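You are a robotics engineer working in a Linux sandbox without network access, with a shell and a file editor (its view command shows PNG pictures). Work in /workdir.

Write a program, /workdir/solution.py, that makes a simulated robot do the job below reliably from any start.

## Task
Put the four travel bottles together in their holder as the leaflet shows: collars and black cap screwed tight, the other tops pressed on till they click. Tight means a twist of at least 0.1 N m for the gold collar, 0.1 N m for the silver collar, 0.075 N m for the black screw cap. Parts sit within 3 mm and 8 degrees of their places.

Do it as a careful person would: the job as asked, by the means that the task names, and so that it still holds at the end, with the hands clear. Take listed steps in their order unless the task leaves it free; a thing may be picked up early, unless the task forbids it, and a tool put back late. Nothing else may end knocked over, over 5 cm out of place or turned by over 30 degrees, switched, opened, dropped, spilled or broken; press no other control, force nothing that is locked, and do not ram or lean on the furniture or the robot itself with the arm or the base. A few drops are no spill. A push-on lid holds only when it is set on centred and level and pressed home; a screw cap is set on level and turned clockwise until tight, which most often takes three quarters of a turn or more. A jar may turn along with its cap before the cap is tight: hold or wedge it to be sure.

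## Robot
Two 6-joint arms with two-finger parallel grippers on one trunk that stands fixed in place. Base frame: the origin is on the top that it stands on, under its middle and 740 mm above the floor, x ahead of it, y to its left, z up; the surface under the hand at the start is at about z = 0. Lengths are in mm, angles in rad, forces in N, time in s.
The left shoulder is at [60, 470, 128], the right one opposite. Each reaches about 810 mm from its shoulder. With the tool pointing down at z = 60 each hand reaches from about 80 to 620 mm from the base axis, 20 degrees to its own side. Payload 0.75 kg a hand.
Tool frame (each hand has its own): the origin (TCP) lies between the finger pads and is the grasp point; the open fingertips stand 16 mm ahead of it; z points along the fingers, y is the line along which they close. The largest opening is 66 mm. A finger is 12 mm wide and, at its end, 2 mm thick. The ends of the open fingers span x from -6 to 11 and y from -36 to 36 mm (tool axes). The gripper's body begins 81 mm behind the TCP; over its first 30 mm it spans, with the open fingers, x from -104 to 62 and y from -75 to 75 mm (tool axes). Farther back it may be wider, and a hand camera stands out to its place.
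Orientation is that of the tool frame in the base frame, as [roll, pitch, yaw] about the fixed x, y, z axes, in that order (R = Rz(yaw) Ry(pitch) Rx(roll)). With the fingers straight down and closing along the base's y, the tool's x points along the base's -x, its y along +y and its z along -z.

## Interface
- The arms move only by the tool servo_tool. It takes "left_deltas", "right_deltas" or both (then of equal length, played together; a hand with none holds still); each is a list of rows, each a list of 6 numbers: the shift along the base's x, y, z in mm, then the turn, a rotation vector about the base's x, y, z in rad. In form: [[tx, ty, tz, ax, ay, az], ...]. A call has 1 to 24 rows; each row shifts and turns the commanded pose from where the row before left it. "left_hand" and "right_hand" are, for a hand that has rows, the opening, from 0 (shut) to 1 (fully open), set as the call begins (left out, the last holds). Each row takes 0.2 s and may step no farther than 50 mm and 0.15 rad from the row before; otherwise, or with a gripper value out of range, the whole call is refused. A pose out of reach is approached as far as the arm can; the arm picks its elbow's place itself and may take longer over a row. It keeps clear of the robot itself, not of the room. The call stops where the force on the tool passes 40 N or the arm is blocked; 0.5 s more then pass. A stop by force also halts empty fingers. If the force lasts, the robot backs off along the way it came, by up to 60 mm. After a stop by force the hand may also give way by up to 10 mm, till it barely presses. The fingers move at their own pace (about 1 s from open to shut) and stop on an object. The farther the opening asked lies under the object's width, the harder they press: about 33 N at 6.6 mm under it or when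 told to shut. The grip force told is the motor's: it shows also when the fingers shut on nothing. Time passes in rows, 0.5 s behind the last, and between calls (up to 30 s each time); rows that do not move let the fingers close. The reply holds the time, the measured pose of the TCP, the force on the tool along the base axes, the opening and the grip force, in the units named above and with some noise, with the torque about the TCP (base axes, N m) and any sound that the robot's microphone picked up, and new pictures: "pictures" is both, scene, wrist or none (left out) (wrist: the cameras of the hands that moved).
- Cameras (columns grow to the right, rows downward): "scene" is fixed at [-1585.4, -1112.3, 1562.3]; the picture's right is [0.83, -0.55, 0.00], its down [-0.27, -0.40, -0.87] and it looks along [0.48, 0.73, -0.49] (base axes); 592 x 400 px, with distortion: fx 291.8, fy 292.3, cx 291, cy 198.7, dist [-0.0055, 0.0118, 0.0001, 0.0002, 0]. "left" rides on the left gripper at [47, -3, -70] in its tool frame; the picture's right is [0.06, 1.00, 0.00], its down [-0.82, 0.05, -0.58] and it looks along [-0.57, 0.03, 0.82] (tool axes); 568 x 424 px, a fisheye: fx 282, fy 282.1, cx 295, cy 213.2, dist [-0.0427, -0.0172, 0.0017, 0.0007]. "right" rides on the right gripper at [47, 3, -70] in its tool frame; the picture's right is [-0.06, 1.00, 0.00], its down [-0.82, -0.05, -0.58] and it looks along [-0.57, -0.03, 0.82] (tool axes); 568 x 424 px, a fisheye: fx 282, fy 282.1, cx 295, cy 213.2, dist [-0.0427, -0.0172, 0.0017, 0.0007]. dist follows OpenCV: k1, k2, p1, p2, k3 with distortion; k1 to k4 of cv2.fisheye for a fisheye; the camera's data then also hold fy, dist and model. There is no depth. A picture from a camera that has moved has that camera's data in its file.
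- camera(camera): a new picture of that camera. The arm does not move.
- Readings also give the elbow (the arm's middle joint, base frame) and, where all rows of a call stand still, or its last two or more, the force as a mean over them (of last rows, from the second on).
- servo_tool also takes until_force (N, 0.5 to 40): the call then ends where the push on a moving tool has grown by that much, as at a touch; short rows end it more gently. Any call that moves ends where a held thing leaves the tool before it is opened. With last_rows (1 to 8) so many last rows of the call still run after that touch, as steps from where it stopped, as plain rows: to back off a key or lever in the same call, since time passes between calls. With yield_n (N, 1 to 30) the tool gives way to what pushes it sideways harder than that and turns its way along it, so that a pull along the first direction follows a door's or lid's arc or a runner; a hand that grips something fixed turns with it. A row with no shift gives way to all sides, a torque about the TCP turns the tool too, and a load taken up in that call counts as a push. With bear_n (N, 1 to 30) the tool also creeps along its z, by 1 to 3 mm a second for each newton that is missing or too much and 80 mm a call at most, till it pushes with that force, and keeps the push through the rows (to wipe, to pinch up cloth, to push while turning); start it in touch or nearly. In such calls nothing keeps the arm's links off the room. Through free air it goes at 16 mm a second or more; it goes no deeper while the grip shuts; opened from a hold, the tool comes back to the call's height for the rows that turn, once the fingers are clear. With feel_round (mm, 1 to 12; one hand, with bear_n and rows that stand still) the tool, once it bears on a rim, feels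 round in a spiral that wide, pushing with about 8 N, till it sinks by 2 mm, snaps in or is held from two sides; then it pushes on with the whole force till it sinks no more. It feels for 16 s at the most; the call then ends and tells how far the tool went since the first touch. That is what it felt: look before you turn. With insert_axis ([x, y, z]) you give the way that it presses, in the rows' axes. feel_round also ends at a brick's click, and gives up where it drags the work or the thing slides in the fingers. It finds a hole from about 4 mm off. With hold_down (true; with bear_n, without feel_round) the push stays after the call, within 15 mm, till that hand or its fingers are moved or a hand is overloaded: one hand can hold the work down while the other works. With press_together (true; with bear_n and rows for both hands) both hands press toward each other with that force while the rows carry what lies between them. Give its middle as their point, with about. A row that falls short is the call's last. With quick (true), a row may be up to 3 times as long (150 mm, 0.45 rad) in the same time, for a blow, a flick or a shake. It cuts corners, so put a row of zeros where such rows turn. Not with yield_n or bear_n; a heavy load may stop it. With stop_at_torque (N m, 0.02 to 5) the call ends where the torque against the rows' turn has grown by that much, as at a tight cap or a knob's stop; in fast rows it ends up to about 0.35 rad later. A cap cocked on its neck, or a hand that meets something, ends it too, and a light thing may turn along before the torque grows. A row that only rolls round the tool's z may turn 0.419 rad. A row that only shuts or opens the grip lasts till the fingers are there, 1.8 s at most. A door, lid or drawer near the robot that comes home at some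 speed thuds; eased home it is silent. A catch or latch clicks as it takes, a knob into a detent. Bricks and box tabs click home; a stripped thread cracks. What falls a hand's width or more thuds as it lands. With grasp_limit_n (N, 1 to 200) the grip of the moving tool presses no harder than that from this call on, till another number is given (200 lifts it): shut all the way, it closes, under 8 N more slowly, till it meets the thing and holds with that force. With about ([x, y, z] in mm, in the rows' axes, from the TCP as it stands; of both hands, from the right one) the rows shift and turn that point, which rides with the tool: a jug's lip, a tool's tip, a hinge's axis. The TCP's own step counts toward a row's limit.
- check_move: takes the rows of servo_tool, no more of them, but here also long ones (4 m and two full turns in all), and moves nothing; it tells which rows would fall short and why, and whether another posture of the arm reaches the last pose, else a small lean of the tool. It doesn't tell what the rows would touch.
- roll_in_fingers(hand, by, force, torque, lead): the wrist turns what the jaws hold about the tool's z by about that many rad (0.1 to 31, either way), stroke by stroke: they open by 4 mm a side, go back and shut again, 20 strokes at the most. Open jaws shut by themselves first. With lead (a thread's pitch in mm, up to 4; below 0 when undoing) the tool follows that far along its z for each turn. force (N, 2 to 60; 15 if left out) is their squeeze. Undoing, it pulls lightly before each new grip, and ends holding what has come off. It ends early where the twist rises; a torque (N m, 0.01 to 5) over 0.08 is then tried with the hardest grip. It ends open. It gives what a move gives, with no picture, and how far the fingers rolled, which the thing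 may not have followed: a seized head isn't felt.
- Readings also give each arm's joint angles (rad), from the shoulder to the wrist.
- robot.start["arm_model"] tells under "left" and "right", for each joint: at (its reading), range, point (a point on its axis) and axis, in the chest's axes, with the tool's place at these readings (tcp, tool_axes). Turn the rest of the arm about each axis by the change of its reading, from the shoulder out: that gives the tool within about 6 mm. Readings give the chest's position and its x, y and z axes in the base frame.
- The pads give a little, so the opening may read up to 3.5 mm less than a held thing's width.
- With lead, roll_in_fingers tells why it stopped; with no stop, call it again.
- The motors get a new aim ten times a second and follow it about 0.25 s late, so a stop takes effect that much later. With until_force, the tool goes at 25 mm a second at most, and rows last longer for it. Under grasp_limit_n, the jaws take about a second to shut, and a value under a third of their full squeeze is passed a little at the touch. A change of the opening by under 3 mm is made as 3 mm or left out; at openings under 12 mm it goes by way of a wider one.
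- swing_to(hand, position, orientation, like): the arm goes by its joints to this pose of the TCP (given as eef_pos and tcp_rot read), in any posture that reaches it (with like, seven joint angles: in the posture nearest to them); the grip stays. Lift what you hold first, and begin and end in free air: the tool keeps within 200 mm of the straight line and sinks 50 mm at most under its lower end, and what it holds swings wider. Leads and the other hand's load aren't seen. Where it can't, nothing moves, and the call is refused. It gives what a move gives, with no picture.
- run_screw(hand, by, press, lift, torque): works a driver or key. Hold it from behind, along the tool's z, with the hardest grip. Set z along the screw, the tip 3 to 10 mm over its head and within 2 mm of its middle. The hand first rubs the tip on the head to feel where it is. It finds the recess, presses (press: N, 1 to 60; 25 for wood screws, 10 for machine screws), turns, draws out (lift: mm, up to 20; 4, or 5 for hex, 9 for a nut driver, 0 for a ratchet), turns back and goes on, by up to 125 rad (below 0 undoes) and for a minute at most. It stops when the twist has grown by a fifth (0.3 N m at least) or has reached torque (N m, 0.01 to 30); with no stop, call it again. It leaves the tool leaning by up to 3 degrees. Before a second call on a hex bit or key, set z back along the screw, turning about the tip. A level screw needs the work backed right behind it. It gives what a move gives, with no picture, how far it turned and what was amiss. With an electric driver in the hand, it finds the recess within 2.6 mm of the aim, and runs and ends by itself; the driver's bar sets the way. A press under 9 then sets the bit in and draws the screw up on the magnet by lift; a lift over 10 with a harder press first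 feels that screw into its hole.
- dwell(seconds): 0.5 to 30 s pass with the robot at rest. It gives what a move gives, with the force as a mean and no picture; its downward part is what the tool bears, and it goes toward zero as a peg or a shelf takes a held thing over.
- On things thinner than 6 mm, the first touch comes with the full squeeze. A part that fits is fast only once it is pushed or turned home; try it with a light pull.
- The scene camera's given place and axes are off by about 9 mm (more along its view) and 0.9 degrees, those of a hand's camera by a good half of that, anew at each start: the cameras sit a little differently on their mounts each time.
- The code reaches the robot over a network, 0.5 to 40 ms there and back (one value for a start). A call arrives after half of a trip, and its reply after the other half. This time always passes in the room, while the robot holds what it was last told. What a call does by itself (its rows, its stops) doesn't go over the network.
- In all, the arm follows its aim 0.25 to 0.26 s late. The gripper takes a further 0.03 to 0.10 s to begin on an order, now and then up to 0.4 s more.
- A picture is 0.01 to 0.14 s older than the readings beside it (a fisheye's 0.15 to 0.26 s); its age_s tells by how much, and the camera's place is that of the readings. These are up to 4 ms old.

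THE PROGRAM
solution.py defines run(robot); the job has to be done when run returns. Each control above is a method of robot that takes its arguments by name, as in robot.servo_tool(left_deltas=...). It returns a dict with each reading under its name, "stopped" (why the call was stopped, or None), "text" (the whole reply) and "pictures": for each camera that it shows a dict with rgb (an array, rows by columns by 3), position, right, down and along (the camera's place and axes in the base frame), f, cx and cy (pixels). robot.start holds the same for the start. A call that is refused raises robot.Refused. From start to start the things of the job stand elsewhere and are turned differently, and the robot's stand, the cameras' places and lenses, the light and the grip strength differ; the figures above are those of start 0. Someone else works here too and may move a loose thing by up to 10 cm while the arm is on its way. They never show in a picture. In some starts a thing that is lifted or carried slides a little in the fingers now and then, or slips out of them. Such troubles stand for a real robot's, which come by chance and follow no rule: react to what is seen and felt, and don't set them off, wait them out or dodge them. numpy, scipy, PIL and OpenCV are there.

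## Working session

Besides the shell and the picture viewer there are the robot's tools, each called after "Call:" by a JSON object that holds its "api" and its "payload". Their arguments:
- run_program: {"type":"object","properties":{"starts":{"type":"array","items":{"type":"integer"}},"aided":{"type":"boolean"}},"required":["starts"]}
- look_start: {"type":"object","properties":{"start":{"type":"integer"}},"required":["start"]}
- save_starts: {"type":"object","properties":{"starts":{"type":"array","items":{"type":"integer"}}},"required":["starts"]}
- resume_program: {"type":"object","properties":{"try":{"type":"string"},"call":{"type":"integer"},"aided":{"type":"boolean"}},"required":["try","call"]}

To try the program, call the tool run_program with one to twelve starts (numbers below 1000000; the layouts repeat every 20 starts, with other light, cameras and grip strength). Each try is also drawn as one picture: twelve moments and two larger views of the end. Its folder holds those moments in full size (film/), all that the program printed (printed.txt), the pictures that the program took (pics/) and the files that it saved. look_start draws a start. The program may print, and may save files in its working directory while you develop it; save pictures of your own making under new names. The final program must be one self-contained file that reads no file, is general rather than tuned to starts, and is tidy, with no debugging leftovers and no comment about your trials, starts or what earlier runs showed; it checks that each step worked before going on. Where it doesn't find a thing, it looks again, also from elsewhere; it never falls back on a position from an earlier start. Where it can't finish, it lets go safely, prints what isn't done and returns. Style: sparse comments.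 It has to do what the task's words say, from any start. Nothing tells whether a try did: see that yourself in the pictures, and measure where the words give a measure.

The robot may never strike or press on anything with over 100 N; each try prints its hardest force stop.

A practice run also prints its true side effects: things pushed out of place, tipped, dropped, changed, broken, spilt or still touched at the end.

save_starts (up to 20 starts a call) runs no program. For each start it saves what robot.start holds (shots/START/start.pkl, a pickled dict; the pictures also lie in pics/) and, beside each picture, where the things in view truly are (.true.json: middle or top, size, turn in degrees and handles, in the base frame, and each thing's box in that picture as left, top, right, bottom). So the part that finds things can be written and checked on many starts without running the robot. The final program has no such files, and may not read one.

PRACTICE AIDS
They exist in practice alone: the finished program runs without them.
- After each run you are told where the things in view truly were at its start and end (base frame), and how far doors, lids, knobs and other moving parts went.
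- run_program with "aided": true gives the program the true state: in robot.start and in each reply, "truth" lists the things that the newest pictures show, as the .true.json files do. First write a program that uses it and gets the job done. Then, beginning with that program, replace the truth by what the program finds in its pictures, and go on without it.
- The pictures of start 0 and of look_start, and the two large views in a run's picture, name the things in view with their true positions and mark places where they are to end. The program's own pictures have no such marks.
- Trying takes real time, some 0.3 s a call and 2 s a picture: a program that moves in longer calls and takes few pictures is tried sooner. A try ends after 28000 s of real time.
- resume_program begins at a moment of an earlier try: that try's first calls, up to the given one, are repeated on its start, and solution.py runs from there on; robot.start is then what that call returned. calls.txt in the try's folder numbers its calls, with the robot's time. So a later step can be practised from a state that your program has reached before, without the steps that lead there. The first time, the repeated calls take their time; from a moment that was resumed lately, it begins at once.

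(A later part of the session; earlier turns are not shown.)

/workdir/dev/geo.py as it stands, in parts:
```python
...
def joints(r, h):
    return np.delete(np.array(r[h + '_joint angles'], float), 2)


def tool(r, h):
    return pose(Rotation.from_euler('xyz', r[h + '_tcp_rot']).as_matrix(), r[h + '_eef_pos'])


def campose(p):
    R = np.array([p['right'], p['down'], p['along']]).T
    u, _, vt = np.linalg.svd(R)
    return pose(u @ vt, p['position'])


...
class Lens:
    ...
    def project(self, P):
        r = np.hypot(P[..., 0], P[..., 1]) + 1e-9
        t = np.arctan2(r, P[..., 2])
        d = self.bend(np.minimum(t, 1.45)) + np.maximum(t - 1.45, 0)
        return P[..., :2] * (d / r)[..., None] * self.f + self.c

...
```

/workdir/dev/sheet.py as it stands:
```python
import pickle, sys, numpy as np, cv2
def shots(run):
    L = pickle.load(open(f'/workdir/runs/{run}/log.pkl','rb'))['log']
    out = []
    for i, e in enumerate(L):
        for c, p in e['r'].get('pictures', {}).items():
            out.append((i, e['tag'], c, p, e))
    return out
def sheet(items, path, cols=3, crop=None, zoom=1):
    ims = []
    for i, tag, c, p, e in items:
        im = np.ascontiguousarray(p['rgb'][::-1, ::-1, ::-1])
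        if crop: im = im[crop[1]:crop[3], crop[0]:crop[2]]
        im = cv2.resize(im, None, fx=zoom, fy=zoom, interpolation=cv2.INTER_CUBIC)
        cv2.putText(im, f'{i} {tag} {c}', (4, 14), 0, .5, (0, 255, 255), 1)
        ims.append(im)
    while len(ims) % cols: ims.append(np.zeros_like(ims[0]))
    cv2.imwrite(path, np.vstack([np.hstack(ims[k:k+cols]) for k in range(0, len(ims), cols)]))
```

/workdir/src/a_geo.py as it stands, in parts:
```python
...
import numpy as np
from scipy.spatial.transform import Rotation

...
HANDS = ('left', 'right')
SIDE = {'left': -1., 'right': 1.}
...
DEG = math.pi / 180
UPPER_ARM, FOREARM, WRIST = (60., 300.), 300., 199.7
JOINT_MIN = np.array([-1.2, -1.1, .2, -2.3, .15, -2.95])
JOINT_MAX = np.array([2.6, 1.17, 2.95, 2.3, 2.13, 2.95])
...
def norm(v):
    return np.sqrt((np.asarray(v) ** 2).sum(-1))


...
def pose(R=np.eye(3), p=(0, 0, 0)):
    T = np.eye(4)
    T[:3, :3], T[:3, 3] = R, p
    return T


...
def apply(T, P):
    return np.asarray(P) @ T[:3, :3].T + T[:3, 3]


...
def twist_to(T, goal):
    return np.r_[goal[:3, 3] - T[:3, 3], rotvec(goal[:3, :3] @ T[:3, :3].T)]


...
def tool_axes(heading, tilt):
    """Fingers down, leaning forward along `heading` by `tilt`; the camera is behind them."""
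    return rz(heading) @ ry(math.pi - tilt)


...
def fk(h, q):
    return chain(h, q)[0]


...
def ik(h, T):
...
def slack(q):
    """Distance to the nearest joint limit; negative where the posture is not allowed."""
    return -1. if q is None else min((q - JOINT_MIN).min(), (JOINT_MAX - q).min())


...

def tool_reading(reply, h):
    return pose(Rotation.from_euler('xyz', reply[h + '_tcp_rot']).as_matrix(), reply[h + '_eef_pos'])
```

View /tmp/s1.png

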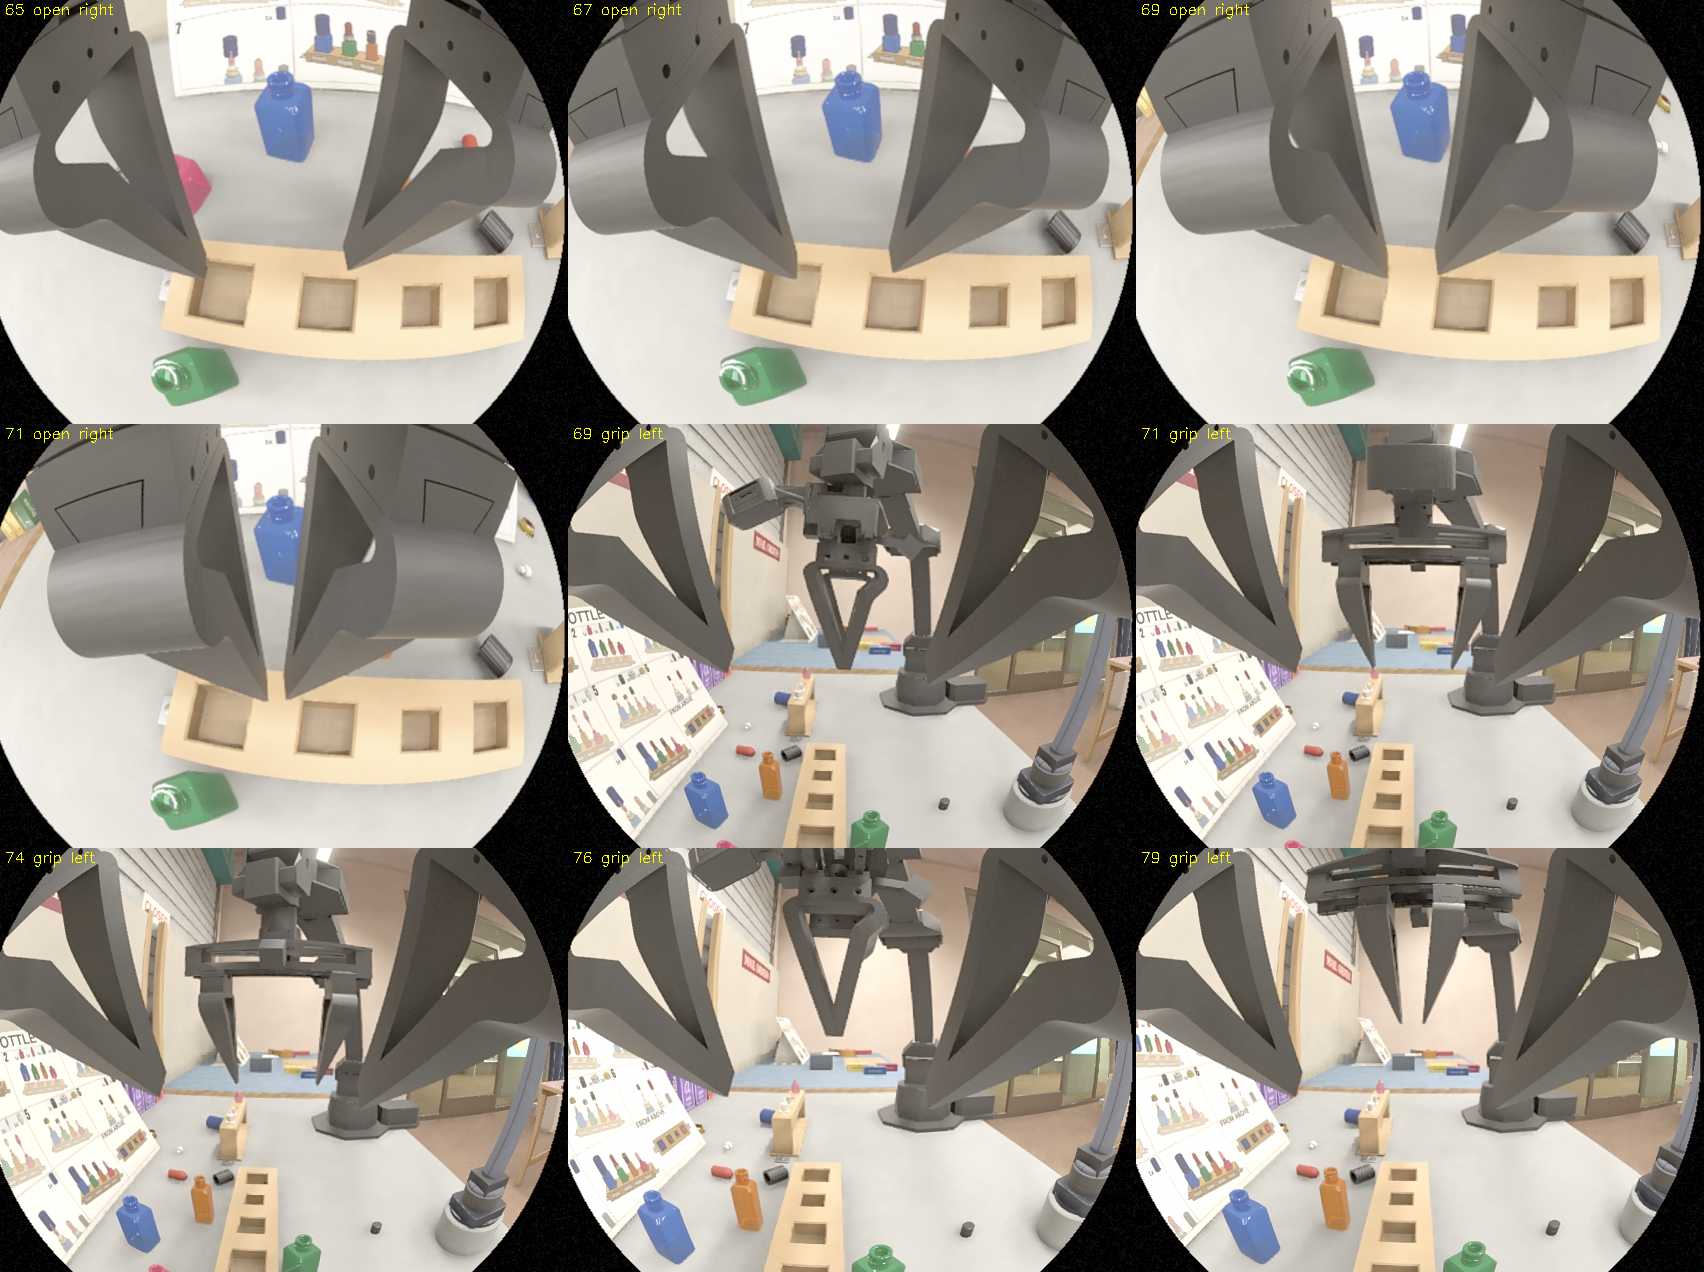

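```bash
cd /workdir/dev; cat >> sheet.py <<'E'
def zoom(p, box, z, gamma=1., grid=20, flip=True):
    """crop in the 180-degree rotated picture; grid labels are rotated-picture pixels"""
    im = np.ascontiguousarray(p['rgb'][::-1, ::-1, ::-1] if flip else p['rgb'][..., ::-1])
    x0, y0, x1, y1 = box
    im = cv2.resize((255*(im[y0:y1, x0:x1]/255.)**gamma).astype('u1'), None, fx=z, fy=z, interpolation=cv2.INTER_CUBIC)
    if grid:
        for x in range(-(-x0//grid)*grid, x1, grid):
            for y in range(-(-y0//grid)*grid, y1, grid):
                cv2.circle(im, (int((x-x0+.5)*z), int((y-y0+.5)*z)), 1, (255, 0, 0), -1)
            cv2.putText(im, str(x), (int((x-x0)*z)-10, 10), 0, .35, (0, 0, 255), 1)
        for y in range(-(-y0//grid)*grid, y1, grid): cv2.putText(im, str(y), (0, int((y-y0)*z)+4), 0, .35, (0, 0, 255), 1)
    return im
E
cat > /tmp/v.py <<'E'
import sys; sys.path.insert(0,'/workdir/dev')
from sheet import *
S={s[0]:s for s in shots('004_start0')}
cv2.imwrite('/tmp/s1.png',np.vstack([zoom(S[i][3],(0,0,568,290),3,.55) for i in (73,67)]))
S={s[0]:s for s in shots('003_start0')}
cv2.imwrite('/tmp/s2.png',np.hstack([zoom(S[i][3],(190,0,370,200),5,.55) for i in (76,79)]))
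E
python /tmp/v.py
```

```text
(no output)
```

View /tmp/s1.png

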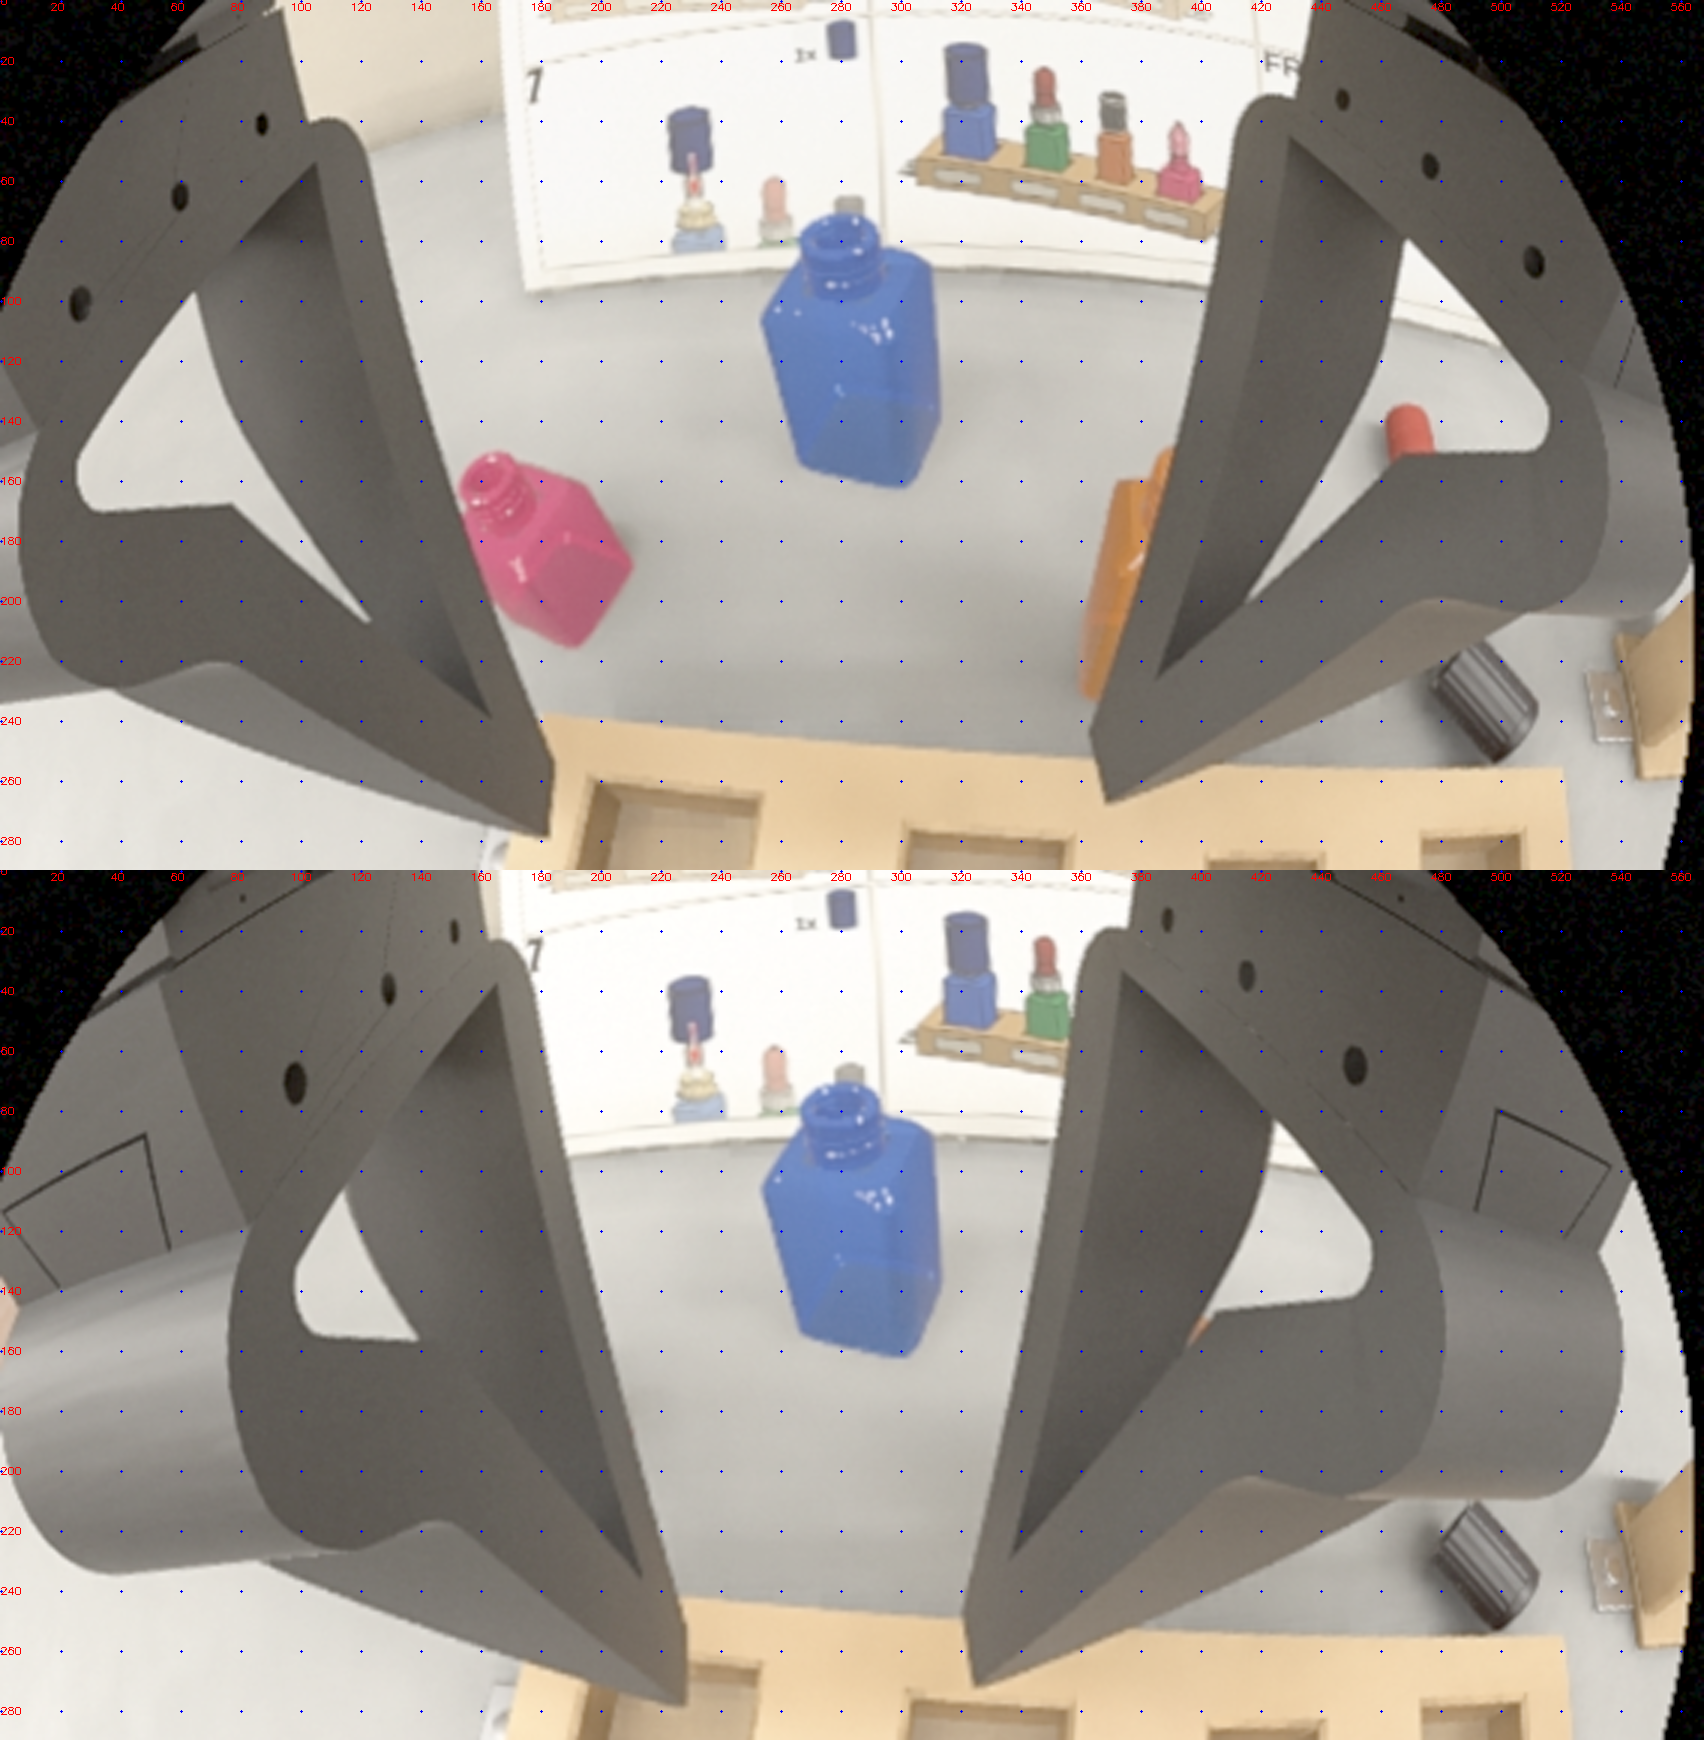

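View /tmp/s2.png

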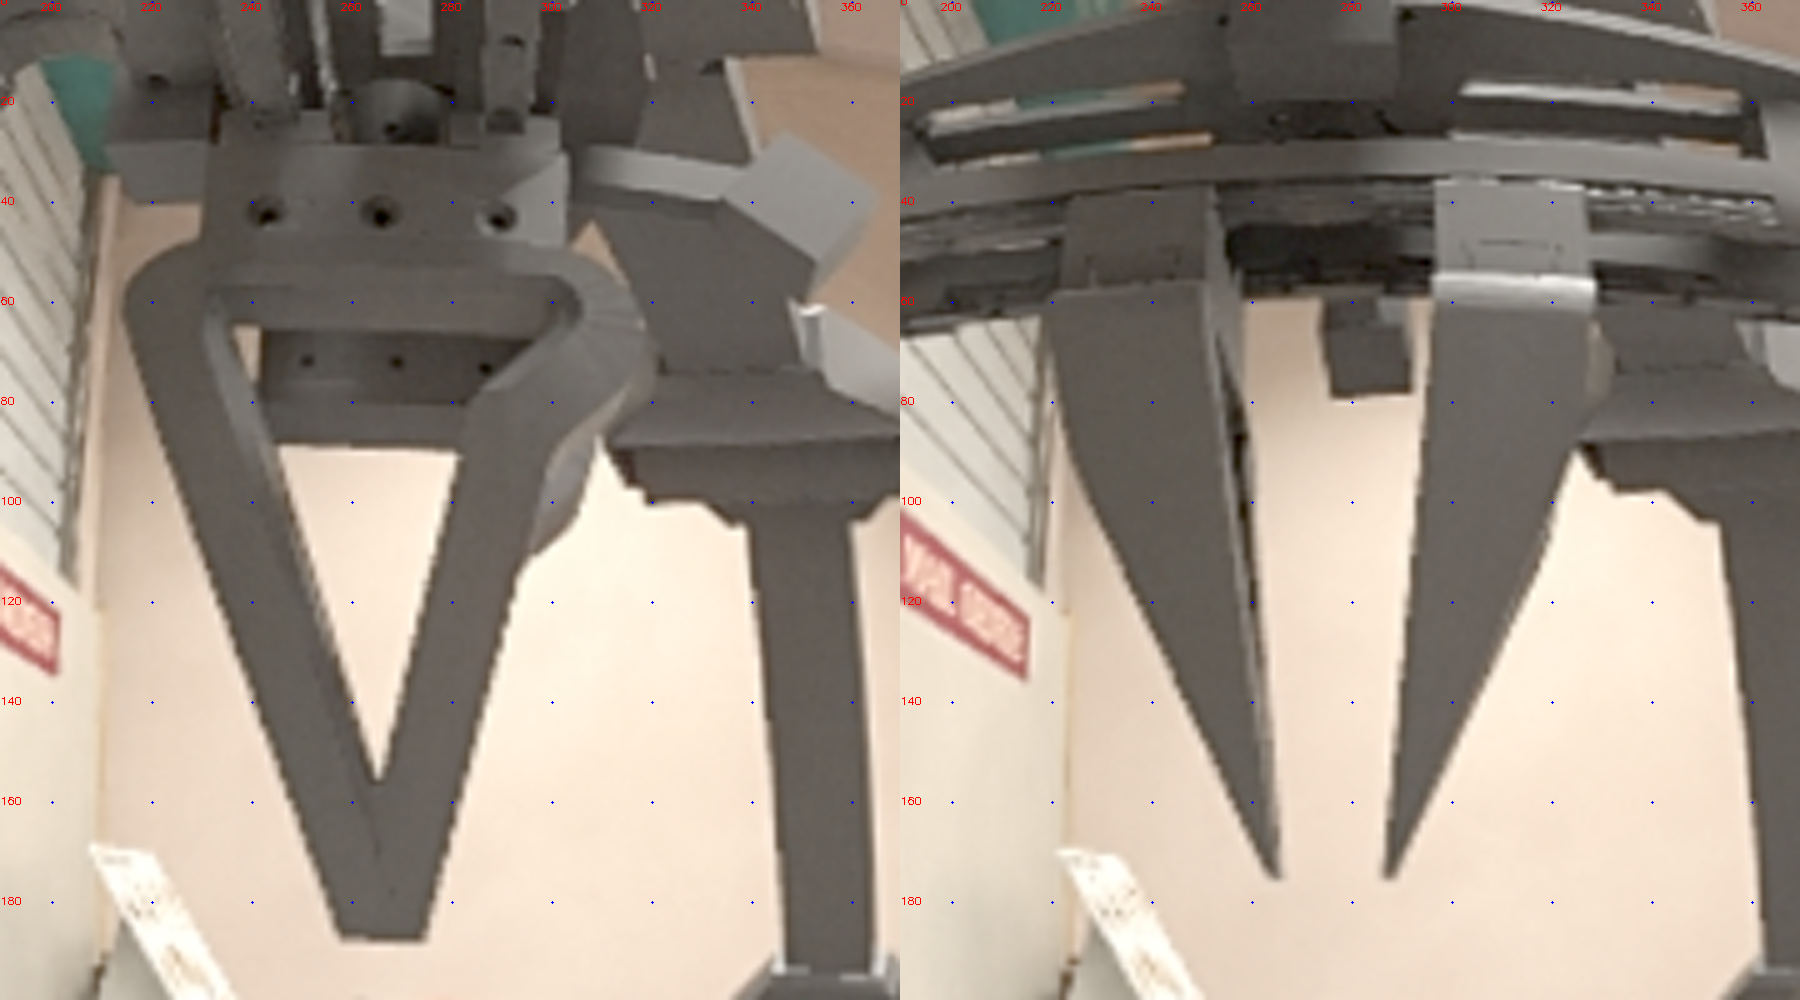

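```bash
cd /workdir/dev; cat > /tmp/tri.py <<'E'
import sys; sys.path.insert(0,'/workdir/dev')
from sheet import *; from geo import *
from scipy.optimize import least_squares
np.set_printoptions(precision=2,suppress=True,linewidth=200)
S={s[0]:s for s in shots('004_start0')}
p=S[73][3]; L=Lens(p); M=inv(fk('right',joints(S[73][4]['r'],'right')))@campose(p)
print(M)
M=M@pose(rot(np.radians([-.13,.08,.12])),[1.82,3.87,1.27])
D=dict(A=[(555,767),(1089,735),(687,760),(963,746)],B=[(550,837),(1105,803),(686,836),(974,817)],C=[(490,717),(1157,680),(641,708),(1012,689)],
D=[(317,161),(1289,136),(497,113),(1122,100)],E=[(234,505),(1405,454),None,(1214,442)],H1=[(262,124),(1343,99),(454,61),(1167,48)],H2=[(180,196),(1430,166),(388,120),(1246,106)],
H3=[(79,302),(1534,262),(295,213),(1355,196)],F=[(220,662),(1440,598),(440,651),(1255,606)],G=[(363,150),(1237,128),(527,102),(1079,90)],N=[(309,122),(1298,98),(489,70),(1131,58)],W=[(100,512),(1535,451),(322,466),(1352,429)],
K=[(38,425),(1588,375),(250,352),(1415,325)],V=[(76,470),(1550,415),(294,415),(1372,385)])
ops=[(1,65.9),(-1,65.9),(1,33.1),(-1,33.1)]
def res(x,keys):
    r=[]
    Mm=M@pose(rot(x[3:6]/100),x[:3])
    for k,key in enumerate(keys):
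        P=x[6+3*k:9+3*k]
        for (s,o),uv in zip(ops,D[key]):
            if uv is None: continue
            uv=np.array([567,423])-(np.array(uv)/3-.5)
            r+=list(L.project(apply(inv(Mm),[P[0],s*(P[1]+o/2),P[2]]))-uv)
    return np.r_[r,x[:3]/.7,x[3:6]/.5]
keys=list(D); o=least_squares(res,np.r_[np.zeros(6),np.tile([0,0,-20.],len(keys))],args=(keys,),loss='soft_l1')
print(o.x[:6],o.fun.std())
for k,key in enumerate(keys): print(key,o.x[6+3*k:9+3*k])
# side views
S={s[0]:s for s in shots('003_start0')}
for i in (76,79):
    r=S[i][4]['last']; p=S[i][3]; print(i,r['right_opening'],inv(tool(r,'right'))@campose(p))
E
python /tmp/tri.py
```

```text
[[ -0.06  -0.82  -0.57  47.28]
 [  1.    -0.05  -0.04   2.62]
 [  0.    -0.57   0.82 -69.92]
 [  0.     0.     0.     1.  ]]
[-0.75  0.03  0.02  0.01  0.1   0.04] 0.5473404241803118
A [-1.84 -0.05 18.4 ]
B [ 7.5  -0.01 18.61]
C [1.14 2.09 0.77]
D [-18.07   7.11 -52.88]
E [ 10.47   5.   -41.48]
H1 [-12.53   7.61 -59.45]
H2 [ -0.9    7.87 -59.29]
H3 [ 11.02   8.   -59.31]
F [ 19.56   5.25 -37.49]
G [-26.89   7.07 -50.32]
N [-18.49   7.31 -56.71]
W [ 18.43   6.76 -50.06]
K [ 18.54   7.49 -56.74]
V [ 17.61   7.54 -52.46]
76 13.3 [[ -0.99  -0.12  -0.08  -0.04]
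 [  0.08  -0.03  -1.   183.87]
 [  0.11  -0.99   0.04 -13.31]
 [  0.     0.     0.     1.  ]]
79 13.3 [[  -0.14   -0.04    0.99 -196.63]
 [  -0.99   -0.06   -0.14    3.76]
 [   0.06   -1.     -0.03    6.55]
 [   0.      0.      0.      1.  ]]
```

```bash
cd /workdir; python - <<'E'
import re
s=open('src/a_geo.py').read()
s=s.replace("from scipy.spatial.transform import Rotation","from scipy.spatial import ConvexHull\nfrom scipy.spatial.transform import Rotation")
s=s.replace("JOINT_MIN = np.array([-1.2, -1.1, .2, -2.3, .15, -2.95])","JOINT_MIN = np.array([-1.2, -1.1, .36, -2.3, .15, -2.95])")
s=s[:s.index("def tool_reading")].rstrip()+"\n"
open('src/a_geo.py','w').write(s)
E
cat > src/e_arm.py <<'E'
# ---------------------------------------------------------------- driving soft joints with friction

STIFFNESS = np.array([43., 265., 227., 10.4, 37., 10.4])
TICK = .00153


class Link:
    """The robot and its latest readings."""

    def __init__(self, robot):
        self.robot, self.reply = robot, robot.start

    def call(self, control, **arguments):
        self.reply = getattr(self.robot, control)(**arguments)
        return self.reply

    def joints(self, h):
        return np.delete(np.array(self.reply[h + '_joint angles'], float), 2)

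    def opening(self, h):
        return self.reply[h + '_opening']


class Arm:
    """Joint-space control. The aim leads each joint by its sag and by its frictional play."""

    def __init__(self, link, h):
        self.link, self.h = link, h
        self.play = np.array([4., 15., 11., 4., 4., 6.]) / 1000
        self.sag = np.zeros(6)
        self.aim = self.q

    @property
    def q(self):
        return self.link.joints(self.h)

    @property
    def lead(self):
        return self.aim - self.q - self.sag

    def send(self, aims, still=1, **options):
        """Plays the aims as rows; false if the robot broke off."""
        rows, last = [], fk(self.h, self.aim)
        for aim in aims:
            T = fk(self.h, aim)
            step = twist_to(last, T)
            n = int(max(norm(step[:3]) / 49, norm(step[3:]) / .148)) + 1
            rows += [(step / n).tolist()] * n
            last, self.aim = T, aim
        rows += [[0.] * 6] * still
        pictures = options.pop('pictures', 'none')
        for k in range(0, len(rows), 24):
            reply = self.link.call('servo_tool', **{self.h + '_deltas': rows[k:k + 24]}, **options,
                                   pictures=pictures if k + 24 >= len(rows) else 'none')
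            if reply['stopped'] or 'as far as the arm can' in reply['text']:
                self.aim = self.q + self.sag
                return False
        return True

    def follow(self, path, free=True, **options):
        """Takes the joints through `path`. In free air the sag and the play are learnt on the way."""
        start, before = self.q, self.lead
        lead, turned, aims = np.clip(before, -self.play, self.play), start, []
        for q in path:
            going = abs(q - turned) > .6 * TICK
            lead = np.where(going, np.sign(q - turned) * self.play, lead)
            turned = np.where(going, q, turned)
            aims.append(q + self.sag + lead)
        if not self.send(aims, **options):
            return False
        if free:
            moved = self.q - start
            slid = (abs(moved) > 1.5 * TICK) & (moved * lead > 0) | (abs(moved) > .1)
            excess = self.lead - np.where(slid, lead, np.clip(self.lead, -self.play, self.play))
            if abs(moved).max() < .15:
                wider = .2 * excess * np.sign(lead) * (lead * before < 0)
                self.play = np.clip(self.play + wider, .001, .04)
                excess -= wider * np.sign(lead)
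                excess *= .6
            self.sag = self.sag + excess
        return True

    def swing(self, goal, speed=40., **options):
        start = self.q
        poses = [fk(self.h, start + (goal - start) * t) for t in np.linspace(0, 1, 6)]
        steps = np.array([twist_to(a, b) for a, b in zip(poses, poses[1:])])
        n = int(1.3 * 5 * max(norm(steps[:, :3]).max() / speed, norm(steps[:, 3:]).max() / .14)) + 1
        return self.follow([start + (goal - start) * t for t in eased(n)], **options)


def eased(n):
    t = np.arange(1, n + 1) / n
    return t - .3 * np.sin(2 * math.pi * t) / (2 * math.pi)
E
cat > build.py <<'E'
import sys, glob
src = '\n\n'.join(open(f).read() for f in sorted(glob.glob('/workdir/src/*.py')))
open('/workdir/dev/lib.py', 'w').write(src)
if len(sys.argv) > 1:
    src += '\n\n' + open('/workdir/dev/harness.py').read() + '\n\n' + open(sys.argv[1]).read()
open('/workdir/solution.py', 'w').write(src)
E
cat > dev/harness.py <<'E'
import pickle as _pk, sys as _sys, time as _time, traceback as _tb
np.set_printoptions(precision=2, suppress=True, linewidth=220)
class Rec:
    def __init__(s, robot):
        s._r = robot; s.start = robot.start; s.Refused = robot.Refused; s.f = open('calls.pkl', 'wb'); s.n = 0; s.truth = None; s.last = robot.start
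        _pk.dump(('start', {}, robot.start), s.f)
    def __getattr__(s, name):
        def call(**k):
            r = getattr(s._r, name)(**k); s.n += 1
            _pk.dump((name, k, r), s.f); s.f.flush()
            if r.get('truth'): s.truth = {t['name']: t for t in r['truth']}
            if 'time_s' in r: s.last = r
            if r.get('stopped'): print('   STOP', s.n, name, r['stopped'])
            return r
        return call
def harness(main):
    def run(robot):
        out = _sys.stdout; _sys.stdout = open('out.txt', 'w', buffering=1); t = _time.process_time()
        try: main(Rec(robot))
        except Exception: _tb.print_exc(file=_sys.stdout); print(_tb.format_exc()[-600:], file=out)
        print('cpu', _time.process_time() - t); _sys.stdout = out
    return run
E
cat > dev/m_survey.py <<'E'
SURVEY = [(250,-110,230,25,0),(300,-20,210,55,15),(170,-60,200,0,20),(400,-130,220,10,0),(470,-300,220,0,10),(400,-430,220,-15,0),(260,-380,220,0,-5),(140,-240,220,20,-12)]
PARK=(230,-520,260,-10,0)
def station(h,s):
    x,y,z,hd,t=s; return ik(h,pose(tool_axes(SIDE[h]*hd*DEG,t*DEG),[x,SIDE[h]*y,z]))
def main(robot):
    link=Link(robot); arms={h:Arm(link,h) for h in HANDS}
    arms['left'].swing(station('left',PARK))
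    for h in ('right','left'):
        a=arms[h]
        for s in SURVEY:
            g=station(h,s); a.swing(g,still=2,pictures='wrist'); print(h,s,(a.q-g)*1e3,'sag',a.sag*1e3)
        a.swing(station(h,PARK))
run=harness(main)
E
python build.py dev/m_survey.py; cd dev; python - <<'E'
exec(open('/workdir/solution.py').read())
for s in SURVEY+[PARK]: print(s,station('right',s),slack(station('right',s)))
E
```

```text
(250, -110, 230, 25, 0) [ 1.09  0.16  1.36 -0.    1.62  0.65] 0.5083530947518751
(300, -20, 210, 55, 15) [ 1.09  0.35  1.18 -0.04  1.36  0.14] 0.773463274434776
(170, -60, 200, 0, 20) [ 1.47  0.18  1.47 -0.35  1.46  1.5 ] 0.6709852976204635
(400, -130, 220, 10, 0) [ 0.79  0.45  0.96 -0.    1.73  0.61] 0.3992795684548365
(470, -300, 220, 0, 10) [ 0.43  0.18  1.38 -0.07  1.43  0.43] 0.7048037425039853
(400, -430, 220, -15, 0) [ 0.12 -0.06  1.67 -0.    1.53  0.38] 0.5967688499835799
(260, -380, 220, 0, -5) [ 0.39 -0.41  2.01  0.03  1.62  0.39] 0.5055918469713458
(140, -240, 220, 20, -12) [ 1.12 -0.29  1.92  0.15  1.66  0.77] 0.4663265664602245
(230, -520, 260, -10, 0) [-0.29 -0.6   2.    0.    1.74 -0.11] 0.39275405780330197
```

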